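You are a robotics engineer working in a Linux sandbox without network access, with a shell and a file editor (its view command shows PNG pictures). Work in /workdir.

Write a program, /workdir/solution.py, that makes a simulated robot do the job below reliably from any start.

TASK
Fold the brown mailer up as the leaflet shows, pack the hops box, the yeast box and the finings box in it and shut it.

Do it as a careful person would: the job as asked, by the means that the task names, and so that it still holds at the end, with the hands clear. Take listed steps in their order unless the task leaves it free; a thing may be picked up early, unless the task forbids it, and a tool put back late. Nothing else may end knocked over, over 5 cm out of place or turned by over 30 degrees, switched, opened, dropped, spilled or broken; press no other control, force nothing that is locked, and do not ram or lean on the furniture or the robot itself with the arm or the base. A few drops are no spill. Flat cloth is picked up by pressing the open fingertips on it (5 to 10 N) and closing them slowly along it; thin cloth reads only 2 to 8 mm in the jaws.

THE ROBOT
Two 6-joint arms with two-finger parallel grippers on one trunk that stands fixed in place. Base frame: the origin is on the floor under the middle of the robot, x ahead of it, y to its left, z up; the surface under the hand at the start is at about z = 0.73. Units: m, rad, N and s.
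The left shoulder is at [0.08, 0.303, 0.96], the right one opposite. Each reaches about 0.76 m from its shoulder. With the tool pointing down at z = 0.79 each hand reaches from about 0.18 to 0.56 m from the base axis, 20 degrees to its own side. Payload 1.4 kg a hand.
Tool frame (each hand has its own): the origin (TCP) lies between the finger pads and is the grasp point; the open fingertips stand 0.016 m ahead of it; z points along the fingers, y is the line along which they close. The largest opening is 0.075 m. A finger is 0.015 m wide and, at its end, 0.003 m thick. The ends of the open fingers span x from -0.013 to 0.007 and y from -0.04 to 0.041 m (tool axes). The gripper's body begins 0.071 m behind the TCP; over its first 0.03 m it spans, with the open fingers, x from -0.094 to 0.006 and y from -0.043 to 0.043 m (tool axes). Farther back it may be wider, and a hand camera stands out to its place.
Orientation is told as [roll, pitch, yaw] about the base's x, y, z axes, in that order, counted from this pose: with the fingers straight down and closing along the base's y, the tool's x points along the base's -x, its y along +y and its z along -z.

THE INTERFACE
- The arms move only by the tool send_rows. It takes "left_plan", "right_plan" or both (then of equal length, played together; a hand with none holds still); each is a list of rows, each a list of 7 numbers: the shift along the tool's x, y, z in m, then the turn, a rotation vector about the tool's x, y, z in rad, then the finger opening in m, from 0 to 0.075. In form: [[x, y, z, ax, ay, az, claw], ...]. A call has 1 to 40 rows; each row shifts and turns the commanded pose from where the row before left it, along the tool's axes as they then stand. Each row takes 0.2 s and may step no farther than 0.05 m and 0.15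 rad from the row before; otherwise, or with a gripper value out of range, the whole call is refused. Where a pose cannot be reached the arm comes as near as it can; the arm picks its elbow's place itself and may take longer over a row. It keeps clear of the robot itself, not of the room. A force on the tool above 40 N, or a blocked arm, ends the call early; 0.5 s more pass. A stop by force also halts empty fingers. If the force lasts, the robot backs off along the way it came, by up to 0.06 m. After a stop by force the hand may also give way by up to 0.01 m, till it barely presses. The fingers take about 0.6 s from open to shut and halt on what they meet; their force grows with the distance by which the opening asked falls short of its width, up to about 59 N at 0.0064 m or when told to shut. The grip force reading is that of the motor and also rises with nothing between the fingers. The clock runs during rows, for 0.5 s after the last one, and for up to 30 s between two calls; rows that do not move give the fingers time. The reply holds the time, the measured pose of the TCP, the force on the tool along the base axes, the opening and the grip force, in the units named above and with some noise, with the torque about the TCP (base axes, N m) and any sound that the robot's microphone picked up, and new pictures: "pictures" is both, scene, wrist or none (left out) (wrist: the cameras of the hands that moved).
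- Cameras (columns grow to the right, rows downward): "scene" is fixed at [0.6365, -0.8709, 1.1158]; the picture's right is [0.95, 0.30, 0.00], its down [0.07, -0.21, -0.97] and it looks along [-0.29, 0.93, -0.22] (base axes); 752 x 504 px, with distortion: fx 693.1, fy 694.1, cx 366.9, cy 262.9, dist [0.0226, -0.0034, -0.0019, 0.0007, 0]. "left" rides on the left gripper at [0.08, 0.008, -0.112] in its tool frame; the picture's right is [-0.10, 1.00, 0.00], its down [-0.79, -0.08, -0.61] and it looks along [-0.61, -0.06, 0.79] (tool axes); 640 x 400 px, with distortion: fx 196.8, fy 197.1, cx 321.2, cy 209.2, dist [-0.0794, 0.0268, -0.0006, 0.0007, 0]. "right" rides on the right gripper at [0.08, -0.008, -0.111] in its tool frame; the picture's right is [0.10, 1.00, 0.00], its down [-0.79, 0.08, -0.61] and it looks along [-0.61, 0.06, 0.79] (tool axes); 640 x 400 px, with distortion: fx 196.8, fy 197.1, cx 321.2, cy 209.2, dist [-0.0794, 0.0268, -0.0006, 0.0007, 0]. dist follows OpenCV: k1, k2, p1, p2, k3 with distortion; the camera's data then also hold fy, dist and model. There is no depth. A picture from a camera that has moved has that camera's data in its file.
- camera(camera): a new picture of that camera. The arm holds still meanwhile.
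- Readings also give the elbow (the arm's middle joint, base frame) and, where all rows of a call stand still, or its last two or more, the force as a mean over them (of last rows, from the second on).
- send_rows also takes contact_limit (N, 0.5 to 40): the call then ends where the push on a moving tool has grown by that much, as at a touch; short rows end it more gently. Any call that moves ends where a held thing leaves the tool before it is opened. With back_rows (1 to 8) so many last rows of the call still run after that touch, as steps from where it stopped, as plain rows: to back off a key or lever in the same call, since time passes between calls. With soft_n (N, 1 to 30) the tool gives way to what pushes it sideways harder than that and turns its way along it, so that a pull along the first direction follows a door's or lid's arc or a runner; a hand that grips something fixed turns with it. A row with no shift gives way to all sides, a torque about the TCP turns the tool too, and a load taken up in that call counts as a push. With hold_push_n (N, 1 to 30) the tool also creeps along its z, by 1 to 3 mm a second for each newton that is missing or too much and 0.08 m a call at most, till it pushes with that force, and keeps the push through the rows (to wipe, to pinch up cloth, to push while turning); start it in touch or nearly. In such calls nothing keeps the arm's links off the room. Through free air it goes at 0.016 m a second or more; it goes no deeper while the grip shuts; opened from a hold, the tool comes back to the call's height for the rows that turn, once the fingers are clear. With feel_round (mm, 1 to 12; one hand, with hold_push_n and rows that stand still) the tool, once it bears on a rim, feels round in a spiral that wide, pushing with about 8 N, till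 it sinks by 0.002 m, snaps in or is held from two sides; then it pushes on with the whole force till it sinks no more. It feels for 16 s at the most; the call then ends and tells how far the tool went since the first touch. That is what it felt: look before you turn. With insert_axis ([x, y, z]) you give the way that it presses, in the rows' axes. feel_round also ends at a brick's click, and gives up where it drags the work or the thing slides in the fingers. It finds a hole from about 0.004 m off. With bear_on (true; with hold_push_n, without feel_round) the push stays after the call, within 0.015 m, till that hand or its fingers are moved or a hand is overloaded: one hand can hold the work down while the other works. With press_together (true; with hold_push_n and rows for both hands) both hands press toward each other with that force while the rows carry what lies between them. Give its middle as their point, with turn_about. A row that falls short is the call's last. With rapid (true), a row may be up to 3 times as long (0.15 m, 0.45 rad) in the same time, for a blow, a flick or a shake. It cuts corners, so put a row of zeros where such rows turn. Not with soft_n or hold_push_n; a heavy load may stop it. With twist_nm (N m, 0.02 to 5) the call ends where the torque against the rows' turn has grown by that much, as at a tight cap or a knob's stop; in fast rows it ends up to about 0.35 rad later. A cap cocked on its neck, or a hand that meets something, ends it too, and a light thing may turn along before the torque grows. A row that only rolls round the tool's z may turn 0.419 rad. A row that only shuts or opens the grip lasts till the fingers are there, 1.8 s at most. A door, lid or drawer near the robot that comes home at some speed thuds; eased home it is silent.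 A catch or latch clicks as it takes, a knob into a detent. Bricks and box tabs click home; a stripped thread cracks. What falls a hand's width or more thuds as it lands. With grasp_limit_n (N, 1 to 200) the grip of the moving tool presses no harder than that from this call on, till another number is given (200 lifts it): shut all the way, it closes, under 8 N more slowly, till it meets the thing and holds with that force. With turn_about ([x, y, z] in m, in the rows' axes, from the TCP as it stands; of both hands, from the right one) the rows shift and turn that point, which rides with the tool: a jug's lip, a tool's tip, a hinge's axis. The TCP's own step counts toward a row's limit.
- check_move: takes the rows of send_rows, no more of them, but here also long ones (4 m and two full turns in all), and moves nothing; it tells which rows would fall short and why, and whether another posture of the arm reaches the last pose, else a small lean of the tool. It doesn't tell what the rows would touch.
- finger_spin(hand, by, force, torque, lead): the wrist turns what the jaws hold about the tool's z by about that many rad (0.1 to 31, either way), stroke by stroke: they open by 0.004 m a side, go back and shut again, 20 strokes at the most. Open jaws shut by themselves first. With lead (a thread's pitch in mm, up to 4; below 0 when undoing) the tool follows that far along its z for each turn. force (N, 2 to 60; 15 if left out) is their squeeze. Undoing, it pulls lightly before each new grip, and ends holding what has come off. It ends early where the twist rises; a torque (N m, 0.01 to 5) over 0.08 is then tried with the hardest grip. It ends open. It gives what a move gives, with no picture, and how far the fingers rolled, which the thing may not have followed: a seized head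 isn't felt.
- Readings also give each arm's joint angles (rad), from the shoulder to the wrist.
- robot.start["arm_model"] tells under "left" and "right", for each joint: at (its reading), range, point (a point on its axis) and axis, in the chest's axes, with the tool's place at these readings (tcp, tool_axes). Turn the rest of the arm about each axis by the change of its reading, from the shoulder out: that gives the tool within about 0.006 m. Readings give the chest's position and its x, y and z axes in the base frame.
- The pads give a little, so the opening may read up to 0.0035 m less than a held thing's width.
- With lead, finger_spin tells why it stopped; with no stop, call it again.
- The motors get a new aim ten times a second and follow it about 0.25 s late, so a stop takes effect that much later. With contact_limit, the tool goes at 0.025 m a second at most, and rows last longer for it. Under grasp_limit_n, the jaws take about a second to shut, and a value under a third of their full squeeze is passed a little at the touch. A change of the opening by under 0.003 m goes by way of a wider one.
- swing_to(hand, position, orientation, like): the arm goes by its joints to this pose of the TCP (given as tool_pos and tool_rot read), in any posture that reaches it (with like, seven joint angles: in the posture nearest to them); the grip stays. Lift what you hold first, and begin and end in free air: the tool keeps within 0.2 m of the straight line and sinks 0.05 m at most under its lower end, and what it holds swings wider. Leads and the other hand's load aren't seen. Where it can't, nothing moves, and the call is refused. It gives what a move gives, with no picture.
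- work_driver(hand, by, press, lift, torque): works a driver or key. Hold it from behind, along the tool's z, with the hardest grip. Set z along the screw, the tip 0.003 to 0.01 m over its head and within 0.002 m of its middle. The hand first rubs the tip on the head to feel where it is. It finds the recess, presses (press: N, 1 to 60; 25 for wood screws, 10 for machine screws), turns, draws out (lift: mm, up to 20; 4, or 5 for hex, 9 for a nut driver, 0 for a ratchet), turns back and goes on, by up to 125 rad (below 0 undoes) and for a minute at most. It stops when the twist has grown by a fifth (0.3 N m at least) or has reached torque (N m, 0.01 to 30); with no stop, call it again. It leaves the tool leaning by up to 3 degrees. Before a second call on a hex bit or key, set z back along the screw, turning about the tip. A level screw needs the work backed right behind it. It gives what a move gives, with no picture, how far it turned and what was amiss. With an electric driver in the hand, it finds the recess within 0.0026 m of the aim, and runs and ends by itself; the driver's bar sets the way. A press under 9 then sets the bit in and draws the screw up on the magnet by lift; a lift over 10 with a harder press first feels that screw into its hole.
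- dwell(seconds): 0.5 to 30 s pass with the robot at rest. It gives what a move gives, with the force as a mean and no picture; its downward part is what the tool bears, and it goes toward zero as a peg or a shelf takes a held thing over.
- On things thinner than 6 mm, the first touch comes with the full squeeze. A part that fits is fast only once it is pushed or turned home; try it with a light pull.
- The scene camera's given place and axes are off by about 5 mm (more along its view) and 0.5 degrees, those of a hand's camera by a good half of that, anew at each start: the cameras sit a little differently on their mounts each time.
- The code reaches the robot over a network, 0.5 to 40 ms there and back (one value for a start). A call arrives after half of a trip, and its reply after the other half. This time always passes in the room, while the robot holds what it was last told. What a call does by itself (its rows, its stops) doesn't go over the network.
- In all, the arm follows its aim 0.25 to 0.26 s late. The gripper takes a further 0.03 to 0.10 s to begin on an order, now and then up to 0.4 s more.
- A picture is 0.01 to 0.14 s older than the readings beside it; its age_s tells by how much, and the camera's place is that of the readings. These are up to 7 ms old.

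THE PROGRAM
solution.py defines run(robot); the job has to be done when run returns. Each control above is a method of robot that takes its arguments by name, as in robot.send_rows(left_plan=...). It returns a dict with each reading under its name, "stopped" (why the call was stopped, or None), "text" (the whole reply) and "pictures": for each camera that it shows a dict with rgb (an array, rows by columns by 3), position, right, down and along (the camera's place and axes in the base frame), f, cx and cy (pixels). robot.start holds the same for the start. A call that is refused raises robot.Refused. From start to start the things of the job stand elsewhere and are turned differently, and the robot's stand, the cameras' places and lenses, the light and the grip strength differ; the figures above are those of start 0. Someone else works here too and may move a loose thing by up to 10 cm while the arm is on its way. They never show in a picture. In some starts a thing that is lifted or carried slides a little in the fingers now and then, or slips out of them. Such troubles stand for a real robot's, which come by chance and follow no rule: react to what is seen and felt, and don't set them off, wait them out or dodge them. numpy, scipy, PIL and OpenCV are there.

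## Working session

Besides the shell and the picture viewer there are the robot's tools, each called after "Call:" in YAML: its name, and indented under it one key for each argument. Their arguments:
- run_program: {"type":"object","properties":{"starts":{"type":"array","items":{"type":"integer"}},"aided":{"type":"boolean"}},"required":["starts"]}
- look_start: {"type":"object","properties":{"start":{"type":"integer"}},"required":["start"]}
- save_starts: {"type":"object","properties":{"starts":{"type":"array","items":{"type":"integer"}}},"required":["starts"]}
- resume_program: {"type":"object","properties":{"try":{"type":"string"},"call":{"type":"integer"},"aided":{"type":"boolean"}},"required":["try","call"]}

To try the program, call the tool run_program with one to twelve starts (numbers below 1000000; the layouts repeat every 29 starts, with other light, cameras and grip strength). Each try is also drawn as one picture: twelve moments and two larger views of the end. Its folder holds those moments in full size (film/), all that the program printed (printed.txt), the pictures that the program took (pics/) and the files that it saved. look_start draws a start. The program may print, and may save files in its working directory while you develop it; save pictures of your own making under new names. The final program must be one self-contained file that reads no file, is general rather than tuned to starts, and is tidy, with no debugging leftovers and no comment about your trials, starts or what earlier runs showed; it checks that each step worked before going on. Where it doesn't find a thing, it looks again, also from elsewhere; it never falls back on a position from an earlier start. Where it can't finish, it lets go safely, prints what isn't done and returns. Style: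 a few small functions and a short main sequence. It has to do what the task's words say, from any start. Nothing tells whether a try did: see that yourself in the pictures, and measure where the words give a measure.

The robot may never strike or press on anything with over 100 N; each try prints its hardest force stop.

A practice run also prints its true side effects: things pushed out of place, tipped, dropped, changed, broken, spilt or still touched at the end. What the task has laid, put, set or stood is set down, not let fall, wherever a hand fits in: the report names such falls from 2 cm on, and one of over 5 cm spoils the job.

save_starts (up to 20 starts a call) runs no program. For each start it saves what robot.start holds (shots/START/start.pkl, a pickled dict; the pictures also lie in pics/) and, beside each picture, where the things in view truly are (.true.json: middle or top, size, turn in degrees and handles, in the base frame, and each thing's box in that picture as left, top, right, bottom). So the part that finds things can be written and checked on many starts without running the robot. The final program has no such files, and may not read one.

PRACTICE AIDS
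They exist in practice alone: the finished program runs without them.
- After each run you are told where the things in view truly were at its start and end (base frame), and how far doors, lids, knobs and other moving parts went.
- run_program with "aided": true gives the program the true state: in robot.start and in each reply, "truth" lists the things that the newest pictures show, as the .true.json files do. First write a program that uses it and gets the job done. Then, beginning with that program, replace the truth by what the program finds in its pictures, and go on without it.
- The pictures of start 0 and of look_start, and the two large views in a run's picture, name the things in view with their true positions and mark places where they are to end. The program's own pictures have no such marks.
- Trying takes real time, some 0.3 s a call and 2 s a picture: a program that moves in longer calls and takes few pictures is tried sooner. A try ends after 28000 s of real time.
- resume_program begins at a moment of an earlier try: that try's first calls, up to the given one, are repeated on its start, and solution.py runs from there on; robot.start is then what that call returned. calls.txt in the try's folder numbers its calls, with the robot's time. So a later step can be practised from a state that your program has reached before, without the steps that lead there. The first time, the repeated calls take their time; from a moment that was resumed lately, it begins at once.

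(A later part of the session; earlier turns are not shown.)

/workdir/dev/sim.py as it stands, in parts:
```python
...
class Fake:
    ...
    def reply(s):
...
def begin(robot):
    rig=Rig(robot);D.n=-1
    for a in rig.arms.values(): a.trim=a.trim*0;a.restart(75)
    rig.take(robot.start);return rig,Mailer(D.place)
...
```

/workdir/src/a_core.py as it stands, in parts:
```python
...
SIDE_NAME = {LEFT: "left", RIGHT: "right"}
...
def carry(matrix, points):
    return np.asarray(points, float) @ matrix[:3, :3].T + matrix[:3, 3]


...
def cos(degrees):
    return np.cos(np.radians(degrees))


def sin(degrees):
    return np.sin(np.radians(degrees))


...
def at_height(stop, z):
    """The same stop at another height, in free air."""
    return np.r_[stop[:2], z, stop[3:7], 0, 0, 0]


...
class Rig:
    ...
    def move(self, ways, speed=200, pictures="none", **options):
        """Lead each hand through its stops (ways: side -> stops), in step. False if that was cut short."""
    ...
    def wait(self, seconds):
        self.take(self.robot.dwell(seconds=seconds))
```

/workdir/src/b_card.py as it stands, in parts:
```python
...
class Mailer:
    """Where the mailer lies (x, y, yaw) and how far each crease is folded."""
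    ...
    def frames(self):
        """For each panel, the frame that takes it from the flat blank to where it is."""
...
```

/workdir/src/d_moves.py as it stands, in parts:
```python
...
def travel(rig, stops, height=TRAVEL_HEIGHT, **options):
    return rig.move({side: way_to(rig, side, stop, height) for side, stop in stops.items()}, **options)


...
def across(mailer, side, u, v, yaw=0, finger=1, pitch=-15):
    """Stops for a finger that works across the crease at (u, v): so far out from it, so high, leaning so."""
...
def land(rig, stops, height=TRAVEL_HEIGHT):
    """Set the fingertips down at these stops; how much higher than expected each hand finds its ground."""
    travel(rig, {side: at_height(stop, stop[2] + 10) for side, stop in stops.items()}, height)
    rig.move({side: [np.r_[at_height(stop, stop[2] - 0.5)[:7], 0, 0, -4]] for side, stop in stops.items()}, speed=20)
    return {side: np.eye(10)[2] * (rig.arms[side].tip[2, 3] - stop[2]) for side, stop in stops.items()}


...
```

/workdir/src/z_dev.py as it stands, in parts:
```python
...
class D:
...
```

Call:
run_program:
  starts: [6]
  aided: true

```text
start 6: the program ran to its end; ended at 112 s after 86 calls; force stops 0; side effects: refill box is still touched; picture: runs/028_start6/film.png
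truly, at the start (base frame, m): brown mailer middle [0.391, -0.047, 0.731], turned -92.0 degrees; hops box middle [0.602, 0.195, 0.738], turned -26.0 degrees; brown mailer inside top [0.395, -0.047, 0.733], turned -92.0 degrees; yeast box middle [0.543, -0.317, 0.738], turned -75.0 degrees; finings box middle [0.689, -0.358, 0.738], turned -34.0 degrees; brown mailer right inner wall middle [0.383, -0.255, 0.731], turned to 0.0 degrees (shut 90.0, open 0.0); brown mailer right wall top middle [0.385, -0.218, 0.731], turned to 0.0 degrees (shut 90.0, open 0.0); brown mailer right front ear middle [0.292, -0.166, 0.731], turned to -0.0 degrees (shut 90.0, open 0.0); brown mailer right outer wall middle [0.386, -0.18, 0.731], turned to 0.0 degrees (shut 90.0, open 0.0); brown mailer left front ear middle [0.301, 0.079, 0.731], turned to -0.0 degrees (shut 90.0, open 0.0); brown mailer right back ear middle [0.481, -0.173, 0.731], turned to 0.0 degrees (shut 90.0, open 0.0); brown mailer front wall middle [0.295, -0.043, 0.731], turned to 0.0 degrees (shut 90.0, open 0.0); brown mailer left outer wall middle [0.396, 0.086, 0.731], turned to 0.0 degrees (shut 90.0, open 0.0); brown mailer left wall top middle [0.398, 0.124, 0.731], turned to 0.0 degrees (shut 90.0, open 0.0); brown mailer left inner wall middle [0.399, 0.161, 0.731], turned to 0.0 degrees (shut 90.0, open 0.0); brown mailer back wall middle [0.487, -0.051, 0.731], turned to -0.0 degrees (shut 90.0, open 0.0)
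truly, at the end (base frame, m): brown mailer middle [0.333, 0.002, 0.731], turned -92.0 degrees; hops box middle [0.602, 0.195, 0.738], turned -26.0 degrees; brown mailer inside top [0.337, 0.002, 0.733], turned -92.0 degrees; yeast box middle [0.543, -0.317, 0.738], turned -75.0 degrees; finings box middle [0.689, -0.358, 0.738], turned -34.0 degrees; brown mailer right outer wall middle [0.328, -0.131, 0.732], turned to 0.0 degrees (shut 90.0, open 0.0); brown mailer right back ear middle [0.423, -0.124, 0.732], turned to 0.2 degrees (shut 90.0, open 0.0); brown mailer right wall top middle [0.327, -0.169, 0.732], turned to 0.3 degrees (shut 90.0, open 0.0); brown mailer back wall middle [0.429, -0.002, 0.731], turned to 0.0 degrees (shut 90.0, open 0.0); brown mailer right front ear middle [0.234, -0.117, 0.732], turned to 0.0 degrees (shut 90.0, open 0.0); brown mailer front wall middle [0.238, 0.005, 0.732], turned to 0.1 degrees (shut 90.0, open 0.0); brown mailer right inner wall middle [0.325, -0.206, 0.732], turned to -0.0 degrees (shut 90.0, open 0.0); brown mailer left lid wing middle [0.528, 0.107, 0.737], turned to 11.4 degrees (shut 90.0, open 0.0); brown mailer lid middle [0.524, -0.006, 0.732], turned to 0.2 degrees (shut 90.0, open 0.0); brown mailer right lid wing middle [0.52, -0.117, 0.739], turned to 15.7 degrees (shut 90.0, open 0.0); brown mailer tuck flap middle [0.614, -0.009, 0.732], turned to 0.2 degrees (shut 90.0, open 0.0)
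truly, parts that move: brown mailer right inner wall turns from 90 (shut) to 0 (open) degrees: 0 at the start, 0 to 0 on the way, -0 at the end; brown mailer right wall top turns from 90 (shut) to 0 (open) degrees: 0 at the start, 0 to 0.4 on the way, 0.3 at the end; brown mailer right front ear turns from 90 (shut) to 0 (open) degrees: -0 at the start, -0 to -0 on the way, 0 at the end; brown mailer right outer wall turns from 90 (shut) to 0 (open) degrees: 0 at the start, 0 to 0 on the way, 0 at the end; brown mailer left front ear turns from 90 (shut) to 0 (open) degrees: -0 at the start, -0 to -0 on the way, 0 at the end; brown mailer right back ear turns from 90 (shut) to 0 (open) degrees: 0 at the start, 0 to 10.6 on the way, 0.2 at the end; brown mailer front wall turns from 90 (shut) to 0 (open) degrees: 0 at the start, 0 to 0.1 on the way, 0.1 at the end; brown mailer left outer wall turns from 90 (shut) to 0 (open) degrees: 0 at the start, 0 to 0 on the way, 0 at the end
   #19 the left forearm leant on something, up to 9 N
   #20 the left forearm leant on something, up to 8 N
1 back ear 0:(-4 6 0.7) 0:(-4 1 0.6) 0:(-2 -3 1.6) 1:(-0 -2 2.4) 7:(-1 -3 2.7) 10:(-1 -3 5.4) -0:(3 -18 21.1) -0:(2 -20 25.4) 0:(3 -22 30.2) 0:(3 -26 33.8) 0:(2 -29 37.5) 0:(5 -29 43.0) set 0.0
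-1 back ear 0:(-5 5 0.5) 0:(-5 1 0.9) 0:(-4 -2 1.8) 1:(-2 -1 2.2) 4:(-2 -1 2.3) 11:(-2 -1 2.5) -0:(-2 -9 19.5) -0:(1 -18 25.3) 0:(1 -20 29.8) 0:(0 -23 35.5) 0:(0 -26 40.4) 0:(-0 -29 43.6) set 0.0
1 wing 0:(-4 5 0.9) 0:(-4 2 1.1) -0:(-3 -4 2.7) 1:(-2 -4 3.7) 7:(-2 -4 3.2) 12:(-2 -4 3.5) 18:(-2 -4 3.7) 23:(-2 -4 3.7) 29:(-2 -3 4.2) 35:(-2 -3 4.4) 11:(0 -27 31.4) 11:(-0 -27 33.1) set 11.4
-1 wing 0:(-5 5 0.7) 0:(-5 0 1.3) 0:(-4 -2 2.4) 2:(-3 -1 3.1) 6:(-3 -2 3.2) 12:(-3 -2 3.2) 18:(-3 -2 2.9) 24:(-3 -2 2.8) 30:(-3 -2 2.5) 36:(-3 -2 2.7) 40:(-3 -2 2.2) 40:(-3 -2 2.1) set 15.7
0:(-4 7 0.6) 0:(-4 3 2.0) 0:(1 -11 3.5) 1:(2 -11 4.1) 0:(2 -15 16.5) 0:(1 -17 28.2) 0:(-2 -17 38.4) 0:(-4 -17 49.6) 0:(-5 -17 56.9) 0:(-7 -17 64.3) 0:(-9 -16 71.6) 0:(-12 -16 79.2) 0:(-15 -16 84.9) 0:(-17 -16 94.1) 0:(-21 -15 99.6) 0:(-25 -14 109.6) 0:(-32 -14 118.8) 0:(-40 -13 130.8) 0:(-50 -12 142.5)
```

```bash
cd /workdir && cat > dev/x8.py <<'E'
def trial(robot):
    rig,m=begin(robot);D.m=m
    def rel(side,key,ref):
        a=rig.arms[side];F=Mailer(D.place*(1,1,0)+m.place*(0,0,1),D.folds).frames()[key];q=carry(np.linalg.inv(F),carry(a.tip,(0,side*a.opening/2,0)))*(1,side,1)-ref
        return '%.0f:(%.0f %.0f %.1f)'%(D.folds['back' if key=='tuck' else key],*q)
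    for side,name,u,v,L,pitch,lean,P,follow in ((1,'back ear',92,95,58.5,-15,-11,10,.8),(-1,'back ear',92,95,58.5,-15,-11,10,.4),(1,'front ear',-82,95,58.5,-5,-11,10,.8),(-1,'front ear',-82,95,58.5,-5,-11,8,.8),(1,'wing',200,87,61,-32,-11,10,.8),(-1,'wing',200,87,61,-32,-11,12,.8)):
        flap=across(m,side,u,v,pitch=pitch);hold=m.stop(-side,min(u,170),115,4,-20 if u>0 else -60,-8,-20 if u<150 else -33,0,push=(0,0,-17))
        travel(rig,{side:flap(40,70,0,75),-side:at_height(hold,40)},40,pictures='wrist');m.place=D.place.copy();p0=m.place.copy()
        g=land(rig,{side:flap(L+3,1,lean,70),-side:hold},20);o=[];note=lambda:o.append(rel(side,(name,side),(u,v+L,0)));note()
        stop=lambda t,down:flap(L*cos(t),L*sin(t)+1,follow*t+lean,60,P*cos(t),P*sin(t)+down)+g[side]
        rig.move({side:[flap(L-3,1,lean,60,3,6)+g[side],stop(0,7)],-side:[hold+g[-side]]*2});note();o.append(rig.reply[SIDE_NAME[side]+'_ft_force'][2])
        rig.move({side:[stop(0,d) for d in (5,3,1,-1)]});note()
        for T in ((2,5,9,14),(20,26),(32,38,44)): rig.move({side:[stop(t,-1) for t in T]},speed=30);note()
        rig.move({side:[flap(L,L,lean,70),flap(L+15,L,lean,70)]});print(side,name,*o,'set',D.folds[name,side],D.place-p0)
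E
./mk x8
```

```text
(no output)
```

Call:
run_program:
  starts: [6]
  aided: true

```text
start 6: the program ran to its end; ended at 89 s after 56 calls; force stops 0; side effects: refill box left dust is still touched; picture: runs/029_start6/film.png
truly, at the start (base frame, m): brown mailer middle [0.391, -0.047, 0.731], turned -92.0 degrees; hops box middle [0.602, 0.195, 0.738], turned -26.0 degrees; brown mailer inside top [0.395, -0.047, 0.733], turned -92.0 degrees; yeast box middle [0.543, -0.317, 0.738], turned -75.0 degrees; finings box middle [0.689, -0.358, 0.738], turned -34.0 degrees; brown mailer right inner wall middle [0.383, -0.255, 0.731], turned to 0.0 degrees (shut 90.0, open 0.0); brown mailer right wall top middle [0.385, -0.218, 0.731], turned to 0.0 degrees (shut 90.0, open 0.0); brown mailer right front ear middle [0.292, -0.166, 0.731], turned to -0.0 degrees (shut 90.0, open 0.0); brown mailer right outer wall middle [0.386, -0.18, 0.731], turned to 0.0 degrees (shut 90.0, open 0.0); brown mailer left front ear middle [0.301, 0.079, 0.731], turned to -0.0 degrees (shut 90.0, open 0.0); brown mailer right back ear middle [0.481, -0.173, 0.731], turned to 0.0 degrees (shut 90.0, open 0.0); brown mailer front wall middle [0.295, -0.043, 0.731], turned to 0.0 degrees (shut 90.0, open 0.0); brown mailer left outer wall middle [0.396, 0.086, 0.731], turned to 0.0 degrees (shut 90.0, open 0.0); brown mailer left wall top middle [0.398, 0.124, 0.731], turned to 0.0 degrees (shut 90.0, open 0.0); brown mailer left inner wall middle [0.399, 0.161, 0.731], turned to 0.0 degrees (shut 90.0, open 0.0); brown mailer back wall middle [0.487, -0.051, 0.731], turned to -0.0 degrees (shut 90.0, open 0.0)
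truly, at the end (base frame, m): brown mailer middle [0.394, -0.046, 0.732], turned -92.0 degrees; hops box middle [0.602, 0.195, 0.738], turned -26.0 degrees; brown mailer inside top [0.398, -0.047, 0.733], turned -92.0 degrees; yeast box middle [0.543, -0.317, 0.738], turned -75.0 degrees; finings box middle [0.689, -0.358, 0.738], turned -34.0 degrees; brown mailer left lid wing middle [0.589, 0.06, 0.731], turned to -0.1 degrees (shut 90.0, open 0.0); brown mailer left back ear middle [0.493, 0.073, 0.735], turned to 6.5 degrees (shut 90.0, open 0.0); brown mailer right lid wing middle [0.581, -0.165, 0.738], turned to 14.7 degrees (shut 90.0, open 0.0); brown mailer right back ear middle [0.484, -0.171, 0.739], turned to 15.5 degrees (shut 90.0, open 0.0); brown mailer lid middle [0.584, -0.053, 0.732], turned to 0.1 degrees (shut 90.0, open 0.0); brown mailer back wall middle [0.49, -0.05, 0.732], turned to -0.1 degrees (shut 90.0, open 0.0); brown mailer left outer wall middle [0.399, 0.087, 0.732], turned to 0.1 degrees (shut 90.0, open 0.0); brown mailer left wall top middle [0.4, 0.124, 0.732], turned to -0.0 degrees (shut 90.0, open 0.0); brown mailer tuck flap middle [0.675, -0.056, 0.732], turned to 0.0 degrees (shut 90.0, open 0.0); brown mailer left inner wall middle [0.402, 0.162, 0.732], turned to -0.0 degrees (shut 90.0, open 0.0); brown mailer right outer wall middle [0.389, -0.179, 0.732], turned to 0.2 degrees (shut 90.0, open 0.0)
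truly, parts that move: brown mailer right inner wall turns from 90 (shut) to 0 (open) degrees: 0 at the start, 0 to 0 on the way, -0 at the end; brown mailer right wall top turns from 90 (shut) to 0 (open) degrees: 0 at the start, 0 to 0 on the way, -0 at the end; brown mailer right front ear turns from 90 (shut) to 0 (open) degrees: -0 at the start, -0.1 to 13.2 on the way, 5.6 at the end; brown mailer right outer wall turns from 90 (shut) to 0 (open) degrees: 0 at the start, 0 to 0.3 on the way, 0.2 at the end; brown mailer left front ear turns from 90 (shut) to 0 (open) degrees: -0 at the start, -0.1 to 44 on the way, -0.1 at the end; brown mailer right back ear turns from 90 (shut) to 0 (open) degrees: 0 at the start, -0.1 to 42.7 on the way, 15.5 at the end; brown mailer front wall turns from 90 (shut) to 0 (open) degrees: 0 at the start, 0 to 0 on the way, 0 at the end; brown mailer left outer wall turns from 90 (shut) to 0 (open) degrees: 0 at the start, 0 to 0.1 on the way, 0.1 at the end
1 back ear -0:(-3 6 0.6) -0:(-4 -1 0.4) 10.4 0:(-3 -5 1.8) 13:(-2 -5 2.5) 24:(-2 -5 2.8) 11:(1 -35 25.3) set 11.2 [0. 0. 0.]
-1 back ear 0:(-5 5 0.7) 0:(-5 -1 0.4) 11.9 -0:(-4 -3 1.6) 11:(-3 -3 2.4) 25:(-3 -3 1.8) 43:(-3 -3 1.9) set 15.6 [0. 0. 0.]
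1 front ear 0:(-2 5 0.5) 0:(-2 -2 0.8) 6.9 0:(-2 -3 1.5) 14:(-1 -4 1.7) 26:(-1 -4 2.0) 44:(-1 -4 1.7) set 16.4 [0. 0. 0.]
-1 front ear 0:(-4 5 0.5) 0:(-4 -1 0.3) 10.6 0:(-3 -3 1.2) 13:(-1 -3 1.7) 8:(-0 -7 18.2) 6:(6 -36 27.3) set 5.6 [0. 1. 0.]
1 wing 0:(-5 5 0.9) 0:(-6 -2 0.7) 11.1 0:(-4 -6 2.9) 12:(-2 -7 5.0) 23:(-3 -7 5.1) 20:(-12 -17 24.8) set 19.7 [ 2.  2. -1.]
-1 wing 0:(-5 5 0.9) 0:(-6 -1 -0.0) 16.1 -0:(-4 -6 2.7) 12:(-1 -7 4.7) 24:(-1 -7 5.2) 40:(-1 -7 5.4) set 14.7 [ 2. -2.  1.]
```

```bash
cd /workdir
cat > dev/x8.py <<'E'
def trial(robot):
    rig,m=begin(robot);D.m=m
    for side,name,u,v,L,pitch,lean,P,follow in ((-1,'back ear',92,95,58.5,-15,-11,10,.4),):
        flap=across(m,side,u,v,pitch=pitch);hold=m.stop(-side,u,135,4,-20,-8,-20,0,push=(0,0,-17));key=name,side
        travel(rig,{side:flap(40,70,0,75),-side:at_height(hold,40)},40,pictures='wrist');m.place=D.place.copy();p0=m.place.copy()
        g=land(rig,{side:flap(L+3,1,lean,70),-side:hold},20)
        stop=lambda t,down:flap(L*cos(t),L*sin(t)+1,follow*t+lean,60,P*cos(t),P*sin(t)+down)+g[side]
        rig.move({side:[flap(L-3,1,lean,60,3,6)+g[side],stop(0,7)],-side:[hold+g[-side]]*2})
        rig.move({side:[stop(0,d) for d in (5,3,1,-1)]+[stop(t,-1) for t in (2,5,9,14,20,26,32,38,44)]},speed=30)
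        rig.move({side:[flap(L,L,lean,70),flap(L+15,L,lean,70)]});print('set',D.folds[key])
    def peg(a):
        if a<=90: P=np.interp(a,(30,90),(3,0));return flap(L*cos(a)+2,max(3,L*sin(a)-11),-20,0,P*cos(a),P*sin(a))
        return flap(46*cos(a)+4*sin(a),2.5+46*sin(a)-3*cos(a),-15)
    def inner(a): return flap(46*cos(a)-5*sin(a),3+46*sin(a)+2*cos(a),8)
    def fold(to,wait=0,speed=80):
        a0=D.folds[key];travel(rig,{side:peg(a0)+np.eye(10)[1]*side*18},70)
        rig.move({side:[peg(a) for a in np.linspace(a0,to,10)]},speed=80)
        if wait: rig.wait(wait)
        pk=D.folds[key];f=rig.reply[SIDE_NAME[side]+'_ft_force']
        rig.move({side:[peg(a) for a in np.linspace(to,to*.4,10)]+[peg(to*.4)+np.eye(10)[1]*side*18]},speed=speed);print('fold %.0f'%pk,wait,'->',D.folds[key],end=' | ')
    def back(by,wait=0):
        a0=D.folds[key];travel(rig,{side:inner(a0+18)},70)
        rig.move({side:[inner(a) for a in np.linspace(a0+18,max(0,a0-by),6)]},speed=80)
        if wait: rig.wait(wait)
        pk=D.folds[key]
        rig.move({side:[inner(a) for a in np.linspace(max(0,a0-by),a0+18,6)]},speed=80);print('back %.0f'%pk,wait,'->',D.folds[key],end=' | ')
    fold(70);fold(70);back(10);back(20);back(40);fold(70);print()
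    fold(130);fold(130);fold(130,10);fold(130,10);back(10);back(25);back(45);back(90);fold(100);fold(130);print()
    fold(172);back(15);back(30);back(50);back(50,8);fold(130);fold(172,10);rig.wait(20);print(D.folds[key])
E
./mk x8
```

```text
(no output)
```

Call:
run_program:
  starts: [6]
  aided: true

```text
start 6: the program ran to its end; ended at 218 s after 82 calls; force stops 0; side effects: refill box left back ear is still touched; picture: runs/030_start6/film.png
truly, at the start (base frame, m): brown mailer middle [0.391, -0.047, 0.731], turned -92.0 degrees; hops box middle [0.602, 0.195, 0.738], turned -26.0 degrees; brown mailer inside top [0.395, -0.047, 0.733], turned -92.0 degrees; yeast box middle [0.543, -0.317, 0.738], turned -75.0 degrees; finings box middle [0.689, -0.358, 0.738], turned -34.0 degrees; brown mailer right inner wall middle [0.383, -0.255, 0.731], turned to 0.0 degrees (shut 90.0, open 0.0); brown mailer right wall top middle [0.385, -0.218, 0.731], turned to 0.0 degrees (shut 90.0, open 0.0); brown mailer right front ear middle [0.292, -0.166, 0.731], turned to -0.0 degrees (shut 90.0, open 0.0); brown mailer right outer wall middle [0.386, -0.18, 0.731], turned to 0.0 degrees (shut 90.0, open 0.0); brown mailer left front ear middle [0.301, 0.079, 0.731], turned to -0.0 degrees (shut 90.0, open 0.0); brown mailer right back ear middle [0.481, -0.173, 0.731], turned to 0.0 degrees (shut 90.0, open 0.0); brown mailer front wall middle [0.295, -0.043, 0.731], turned to 0.0 degrees (shut 90.0, open 0.0); brown mailer left outer wall middle [0.396, 0.086, 0.731], turned to 0.0 degrees (shut 90.0, open 0.0); brown mailer left wall top middle [0.398, 0.124, 0.731], turned to 0.0 degrees (shut 90.0, open 0.0); brown mailer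 left inner wall middle [0.399, 0.161, 0.731], turned to 0.0 degrees (shut 90.0, open 0.0); brown mailer back wall middle [0.487, -0.051, 0.731], turned to -0.0 degrees (shut 90.0, open 0.0)
truly, at the end (base frame, m): brown mailer middle [0.392, -0.048, 0.732], turned -92.0 degrees; hops box middle [0.602, 0.195, 0.738], turned -26.0 degrees; brown mailer inside top [0.396, -0.048, 0.733], turned -92.0 degrees; yeast box middle [0.543, -0.317, 0.738], turned -75.0 degrees; finings box middle [0.689, -0.358, 0.738], turned -34.0 degrees; brown mailer left back ear middle [0.492, 0.07, 0.731], turned to -0.2 degrees (shut 90.0, open 0.0); brown mailer right back ear middle [0.483, -0.141, 0.758], turned to 102.8 degrees (shut 90.0, open 0.0); brown mailer left outer wall middle [0.398, 0.085, 0.732], turned to 0.4 degrees (shut 90.0, open 0.0); brown mailer left wall top middle [0.399, 0.122, 0.732], turned to -0.0 degrees (shut 90.0, open 0.0); brown mailer right outer wall middle [0.387, -0.181, 0.732], turned to -0.0 degrees (shut 90.0, open 0.0); brown mailer right wall top middle [0.386, -0.219, 0.732], turned to -0.0 degrees (shut 90.0, open 0.0); brown mailer left lid wing middle [0.588, 0.057, 0.732], turned to 0.5 degrees (shut 90.0, open 0.0); brown mailer left inner wall middle [0.401, 0.16, 0.732], turned to -0.0 degrees (shut 90.0, open 0.0); brown mailer right lid wing middle [0.579, -0.169, 0.732], turned to -0.0 degrees (shut 90.0, open 0.0); brown mailer right inner wall middle [0.384, -0.256, 0.732], turned to 0.0 degrees (shut 90.0, open 0.0); brown mailer back wall middle [0.488, -0.052, 0.732], turned to 0.1 degrees (shut 90.0, open 0.0)
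truly, parts that move: brown mailer right inner wall turns from 90 (shut) to 0 (open) degrees: 0 at the start, 0 to 0 on the way, 0 at the end; brown mailer right wall top turns from 90 (shut) to 0 (open) degrees: 0 at the start, 0 to 0 on the way, -0 at the end; brown mailer right front ear turns from 90 (shut) to 0 (open) degrees: -0 at the start, -0 to -0 on the way, -0 at the end; brown mailer right outer wall turns from 90 (shut) to 0 (open) degrees: 0 at the start, 0 to 0 on the way, -0 at the end; brown mailer left front ear turns from 90 (shut) to 0 (open) degrees: -0 at the start, -0 to -0 on the way, -0 at the end; brown mailer right back ear turns from 90 (shut) to 0 (open) degrees: 0 at the start, 0 to 171.3 on the way, 102.8 at the end; brown mailer front wall turns from 90 (shut) to 0 (open) degrees: 0 at the start, 0 to 0 on the way, 0 at the end; brown mailer left outer wall turns from 90 (shut) to 0 (open) degrees: 0 at the start, 0 to 0.6 on the way, 0.4 at the end
set 15.2
fold 66 0 -> 31.1 | fold 68 0 -> 32.0 | back 26 0 -> 25.6 | back 9 0 -> 22.2 | back 3 0 -> 16.0 | fold 67 0 -> 31.6 | 
fold 128 0 -> 64.6 | fold 128 0 -> 68.5 | fold 130 10 -> 76.9 | fold 130 10 -> 76.9 | back 71 0 -> 71.3 | back 50 0 -> 61.6 | back 21 0 -> 45.6 | back 2 0 -> 26.4 | fold 101 0 -> 43.2 | fold 129 0 -> 64.8 | 
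fold 169 0 -> 87.1 | back 77 0 -> 77.4 | back 51 0 -> 67.4 | back 22 0 -> 53.0 | back 5 8 -> 29.6 | fold 130 0 -> 52.9 | fold 171 10 -> 102.8 | 102.8
```

```bash
cd /workdir && ls && wc src/*.py dev/*.py
```

```text
__pycache__
cache
dev
mk
pics
runs
shots
solution.py
src
start0
v
  269  1520 12000 src/a_core.py
  205  1463 11449 src/b_card.py
   21   184  1250 src/c_survey.py
   57   389  2984 src/d_moves.py
   74   586  4226 src/e_fold.py
   60   239  3830 src/z_dev.py
    9    30   517 dev/an1.py
   39   110  2455 dev/an2.py
   37   104  2388 dev/an3.py
    9    33   459 dev/an4.py
   17    48   802 dev/an5.py
   26    77  1398 dev/an6.py
   30   102  1740 dev/common.py
   19    40  1461 dev/e1.py
   19    53  1241 dev/e2.py
   26    70  1558 dev/e3.py
   15    41   924 dev/e4.py
    7    17   400 dev/e5.py
   24    66  1316 dev/e6.py
   17    48  1071 dev/e7.py
   19    47  1198 dev/e8.py
   12    33   498 dev/ed.py
   61   194  4129 dev/fit0.py
   16    42   675 dev/geo.py
   16    40   964 dev/kin.py
   88   297  5314 dev/lib0.py
    7    19   454 dev/load.py
    2     9   135 dev/shot.py
  153   695 12613 dev/sim.py
   17    62  1026 dev/t1.py
   17    41  1174 dev/t2.py
   23    77  1429 dev/t3.py
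   25    97  1647 dev/t4.py
   14    20   782 dev/x1.py
   21    30  1128 dev/x2.py
   34    79  2137 dev/x3.py
   26    60  1492 dev/x4.py
   21    75  1306 dev/x5.py
   13    26   970 dev/x6.py
    9    18   527 dev/x7.py
   29    79  2223 dev/x8.py
   17    37  1114 dev/x9.py
 1620  7297 96404 total
```

```bash
cd /workdir && cat src/a_core.py
```

```text
"""Fold the brown mailer, pack the three boxes in it and shut it.

Lengths are in mm and angles in degrees, except for joints (rad). The mailer's own axes are
u (toward the lid), v (to the left) and z (up from the table), from the middle of its base.
A side is +1 for left and -1 for right; most moves are written for the left and mirrored.
"""
import cv2
import numpy as np
from scipy.ndimage import map_coordinates
from scipy.optimize import least_squares
from scipy.spatial.transform import Rotation

LEFT, RIGHT = SIDES = (1, -1)
SIDE_NAME = {LEFT: "left", RIGHT: "right"}
TABLE_HEIGHT = 730.0


class Trouble(Exception):
    """A step that could not be brought to its end."""


# ---------------------------------------------------------------- geometry

def frame(origin=(0, 0, 0), axes=np.eye(3)):
    matrix = np.eye(4)
    matrix[:3, :3], matrix[:3, 3] = axes, origin
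    return matrix


def turned(vector):
    return cv2.Rodrigues(np.asarray(vector, float))[0]


def nudge(six):
    """The frame of a shift (first three numbers) and a rotation vector (last three)."""
    return frame(six[:3], turned(six[3:]))


def on_table(x, y, yaw):
    return frame((x, y, 0), turned((0, 0, np.radians(yaw))))


def carry(matrix, points):
    return np.asarray(points, float) @ matrix[:3, :3].T + matrix[:3, 3]


def difference(start, end):
    """Shift and rotation vector that lead from one frame to another, in the axes of the first."""
    step = np.linalg.inv(start) @ end
    return np.r_[step[:3, 3], Rotation.from_matrix(step[:3, :3]).as_rotvec()]


def cos(degrees):
    return np.cos(np.radians(degrees))


def sin(degrees):
    return np.sin(np.radians(degrees))


def in_mm(position):
    """A position as the robot tells it, in mm and counted from the table top."""
    return np.asarray(position, float) * 1000 - (0, 0, TABLE_HEIGHT)


# ---------------------------------------------------------------- arms

FINGERS_DOWN = np.diag([-1.0, 1.0, -1.0])
TIP_TO_TCP = frame((0, 0, -16))
WRIST_TO_TIP = np.array([44, 0, 182.5])
JOINT_LOW = np.array([-2.583, -1.536, 0.45, -1.536, 0.035, -2.059])
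JOINT_HIGH = np.array([3.019, 2.059, 3.054, 1.536, 3.107, 2.059])
STIFFNESS = np.array([300, 300, 300, 20, 20, 10]) * 1000
FRICTION_LAG = np.array([0.5, 3, 1.5, 8, 7.5, 11]) / 1000
# Errors of an arm: joint offsets, place of its foot, place of its camera, sag and backlash.
TRIM_USUAL = np.r_[np.zeros(18), 4, 2, 8, 4, 2, 2, -1.3, -1, 0, -2.2, -2.1, -3.5] / 1000
TRIM_SPREAD = np.r_[0.02, 0.015, 0.015, [0.04] * 3, 12, 8, 6, 0.006, 0.006, 1e-4, [3] * 3, [0.006] * 3,
                    [0.008] * 4, [0.002] * 2, [0.001] * 6]


def hand_axes(yaw, lean, pitch):
    """Yaw turns the jaws, lean tilts the pads, and pitch swings the fingers in the pads' plane."""
    return Rotation.from_euler("ZXY", (yaw, lean, pitch), degrees=True).as_matrix() @ FINGERS_DOWN


def hand_frame(stop):
    """The fingertips' frame at a stop: x, y, z, yaw, lean, pitch, opening and the push (N) along x, y, z."""
    return frame(stop[:3], hand_axes(*stop[3:6]))


def opened(stop, opening):
    return np.r_[stop[:6], opening, stop[7:]]


def at_height(stop, z):
    """The same stop at another height, in free air."""
    return np.r_[stop[:2], z, stop[3:7], 0, 0, 0]


class Arm:
    """Kinematics of one arm, with the errors of its readings."""

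    def __init__(self, side, reply):
        self.side, self.name = side, SIDE_NAME[side]
        self.foot = frame((60, 300 * side, 960 - TABLE_HEIGHT))
        self.trim = TRIM_USUAL.copy()
        self.drive = np.zeros(6)
        self.read(reply)
        self.restart(self.opening)

    def forward(self, q):
        """The fingertips' frame at these joint angles, seen from the arm's foot."""
        links = (((0, 0, 0), (0, 0, -self.side * q[0])), ((20, 0, 0), (0, q[1], 0)),
                 ((0, 0, 264), (0, q[2], 0)), ((-60, 0, 245), (0, q[3], 0)),
                 ((0, 0, 74), (self.side * (np.pi / 2 - q[4]), 0, 0)), ((0, 0, 0), (0, 0, -self.side * q[5])))
        place, axes = np.zeros(3), np.eye(3)
        for offset, rotation in links:
            place, axes = place + axes @ offset, axes @ turned(rotation)
        return frame(place + axes @ WRIST_TO_TIP, axes)

    def inverse(self, tip):
        """The joint angles for a fingertip frame that is given from the arm's foot."""
        wrist, fingers, up = carry(tip, -WRIST_TO_TIP), tip[:3, 2], np.array([0, 0, 1.0])
        heading = np.arctan2(wrist[1], wrist[0])
        out = np.array([np.cos(heading), np.sin(heading), 0])
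        sideways = np.arcsin(np.clip(fingers @ np.cross(up, out), -1, 1))
        dip = np.arctan2(fingers @ out, fingers[2]) % (2 * np.pi)
        reach, height = wrist @ out - 20 - 74 * np.sin(dip), wrist[2] - 74 * np.cos(dip)
        upper, fore, kink = 264, np.hypot(60, 245), np.arctan2(60, 245)
        bend = np.arccos(np.clip((reach ** 2 + height ** 2 - upper ** 2 - fore ** 2) / (2 * upper * fore), -1, 1))
        shoulder = np.arctan2(reach, height) - np.arctan2(fore * np.sin(bend), upper + fore * np.cos(bend))
        unrolled = out * np.cos(dip) - up * np.sin(dip)
        roll = np.arctan2(np.cross(unrolled, tip[:3, 0]) @ fingers, unrolled @ tip[:3, 0])
        return np.array([-self.side * heading, shoulder, bend + kink, dip - shoulder - bend - kink,
                         np.pi / 2 + self.side * sideways, -self.side * roll])

    @staticmethod
    def joint_errors(q, drive, trim):
        dip = q[1] + q[2] + q[3]
        load = np.array([np.sin(q[1]), np.sin(q[1] + q[2]), np.sin(dip), -np.cos(q[4]) * np.cos(dip)])
        sag = trim[18:22] * load + np.r_[0, 0, trim[22:24]] * np.tanh(25 * load)
        return trim[:6] + np.r_[0, sag, 0] + trim[24:] * drive

    def true_tip(self, q, drive, trim):
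        return self.foot @ nudge(trim[6:12]) @ self.forward(q + self.joint_errors(q, drive, trim))

    def joints_for(self, stop):
        """The joint readings at which the fingertips truly are at a stop."""
        q = self.inverse(np.linalg.inv(self.foot @ nudge(self.trim[6:12])) @ hand_frame(stop))
        return q - self.joint_errors(q, self.drive, self.trim)

    def give(self, q, push):
        """How far the soft joints give when the fingertips push with this force."""
        if not push.any():
            return 0
        levers = np.array([self.forward(q + step)[:3, 3] for step in np.eye(6) / 1000]) - self.forward(q)[:3, 3]
        return levers * 1000 @ push / STIFFNESS

    def room(self, stop):
        """How far (rad) the joints stay from their limits at a stop."""
        q = self.joints_for(stop)
        return min((q - JOINT_LOW).min(), (JOINT_HIGH - q).min())

    def read(self, reply):
        axes = Rotation.from_euler("xyz", reply[self.name + "_tool_rot"]).as_matrix() @ FINGERS_DOWN
        self.told = frame(in_mm(reply[self.name + "_tool_pos"]), axes) @ np.linalg.inv(TIP_TO_TCP)
        self.q = self.inverse(np.linalg.inv(self.foot) @ self.told)
        self.opening = reply[self.name + "_gripper_width"] * 1000

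    @property
    def tip(self):
        return self.true_tip(self.q, self.drive, self.trim)

    def restart(self, opening):
        """Count the next rows from where the arm stands."""
        angles = Rotation.from_matrix(self.tip[:3, :3] @ FINGERS_DOWN).as_euler("ZXY", degrees=True)
        self.stop = np.r_[self.tip[:3, 3], angles, opening, 0, 0, 0]
        self.aim, self.sent = self.q, self.told @ TIP_TO_TCP

    def row(self, stop):
        """The row that leads on to a stop, aimed ahead by what the push and the joints' friction take."""
        q = self.joints_for(stop)
        self.drive = np.clip(self.drive + (q - self.aim) / 0.004, -1, 1)
        target = self.foot @ self.forward(q + FRICTION_LAG * self.drive + self.give(q, stop[7:])) @ TIP_TO_TCP
        step = difference(self.sent, target)
        self.stop, self.aim, self.sent = stop, q, target
        return np.r_[step[:3] / 1000, step[3:], np.clip(stop[6], 0, 75) / 1000].tolist()


class Picture:
    """A picture, with the camera's place as well as it is known."""

    def __init__(self, data, arm=None):
        self.rgb, self.arm = np.asarray(data["rgb"]), arm
        self.lens = np.array([[data["f"], 0, data["cx"]], [0, data.get("fy", data["f"]), data["cy"]], [0, 0, 1.0]])
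        self.distortion = np.array(data.get("dist", np.zeros(5)), float)
        self.mount = frame(in_mm(data["position"]), np.array([data["right"], data["down"], data["along"]]).T)
        self.logs = np.log(cv2.GaussianBlur(self.rgb.astype(np.float32), (0, 0), 0.7) + 6)
        if arm:
            self.mount = np.linalg.inv(arm.told) @ self.mount
            self.q, self.drive, self.opening = arm.q, arm.drive, arm.opening

    def camera(self, trim=None):
        if not self.arm:
            return self.mount
        trim = self.arm.trim if trim is None else trim
        return self.arm.true_tip(self.q, self.drive, trim) @ self.mount @ nudge(trim[12:18])

    def project(self, camera, points):
        seen = (points - camera[:3, 3]) @ camera[:3, :3]
        depth = np.maximum(seen[..., 2], 1.0)
        x, y = seen[..., 0] / depth, seen[..., 1] / depth
        k1, k2, p1, p2, k3 = self.distortion
        r = np.minimum(x * x + y * y, 6.0)
        gain = 1 + r * (k1 + r * (k2 + r * k3))
        x, y = x * gain + 2 * p1 * x * y + p2 * (r + 2 * x * x), y * gain + p1 * (r + 2 * y * y) + 2 * p2 * x * y
        return np.stack([x, y], -1) * np.diag(self.lens)[:2] + self.lens[:2, 2]

    def shows(self, pixels, border=4):
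        return ((pixels > border) & (pixels < np.array(self.rgb.shape[1::-1]) - 1 - border)).all(-1)


class Rig:
    """Both arms and the cameras."""

    def __init__(self, robot):
        self.robot, self.reply = robot, robot.start
        self.arms = {side: Arm(side, robot.start) for side in SIDES}

    def take(self, reply):
        self.reply = reply
        for arm in self.arms.values():
            arm.read(reply)

    def pictures(self):
        arms = {arm.name: arm for arm in self.arms.values()}
        return [Picture(data, arms.get(name)) for name, data in self.reply["pictures"].items()]

    def move(self, ways, speed=200, pictures="none", **options):
        """Lead each hand through its stops (ways: side -> stops), in step. False if that was cut short."""
        plans = {side: [] for side in ways}
        for stops in zip(*ways.values()):
            legs = [(side, self.arms[side].stop, np.asarray(stop, float)) for side, stop in zip(ways, stops)]
            count = int(max(max(np.linalg.norm((b - a)[:3]) / (0.2 * speed), np.abs(b - a)[3:6].sum() / 7)
                            + np.abs(b - a)[7:] @ (0.3, 0.3, 0.1)
                            for _, a, b in legs)) + 1
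            for side, a, b in legs:
                for k in range(1, count + 1):
                    plans[side].append(self.arms[side].row(opened(a + (b - a) * k / count, b[6])))
        total = len(next(iter(plans.values())))
        for first in range(0, total, 40):
            rows = {SIDE_NAME[side] + "_plan": plan[first:first + 40] for side, plan in plans.items()}
            self.take(self.robot.send_rows(pictures=pictures if first + 40 >= total else "none", **rows, **options))
            if self.reply["stopped"] or "out of reach" in self.reply["text"]:
                for side in ways:
                    self.arms[side].restart(self.arms[side].stop[6])
                return False
        return True

    def swing(self, side, stop):
        """Go to a stop in free air by the joints; this also fixes the pose that rows count from."""
        arm = self.arms[side]
        arm.row(opened(stop, arm.stop[6]))
        position = (arm.sent[:3, 3] + (0, 0, TABLE_HEIGHT)) / 1000
        angles = Rotation.from_matrix(arm.sent[:3, :3] @ FINGERS_DOWN).as_euler("xyz")
        self.take(self.robot.swing_to(hand=arm.name, position=position.tolist(), orientation=angles.tolist()))

    def wait(self, seconds):
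        self.take(self.robot.dwell(seconds=seconds))
```

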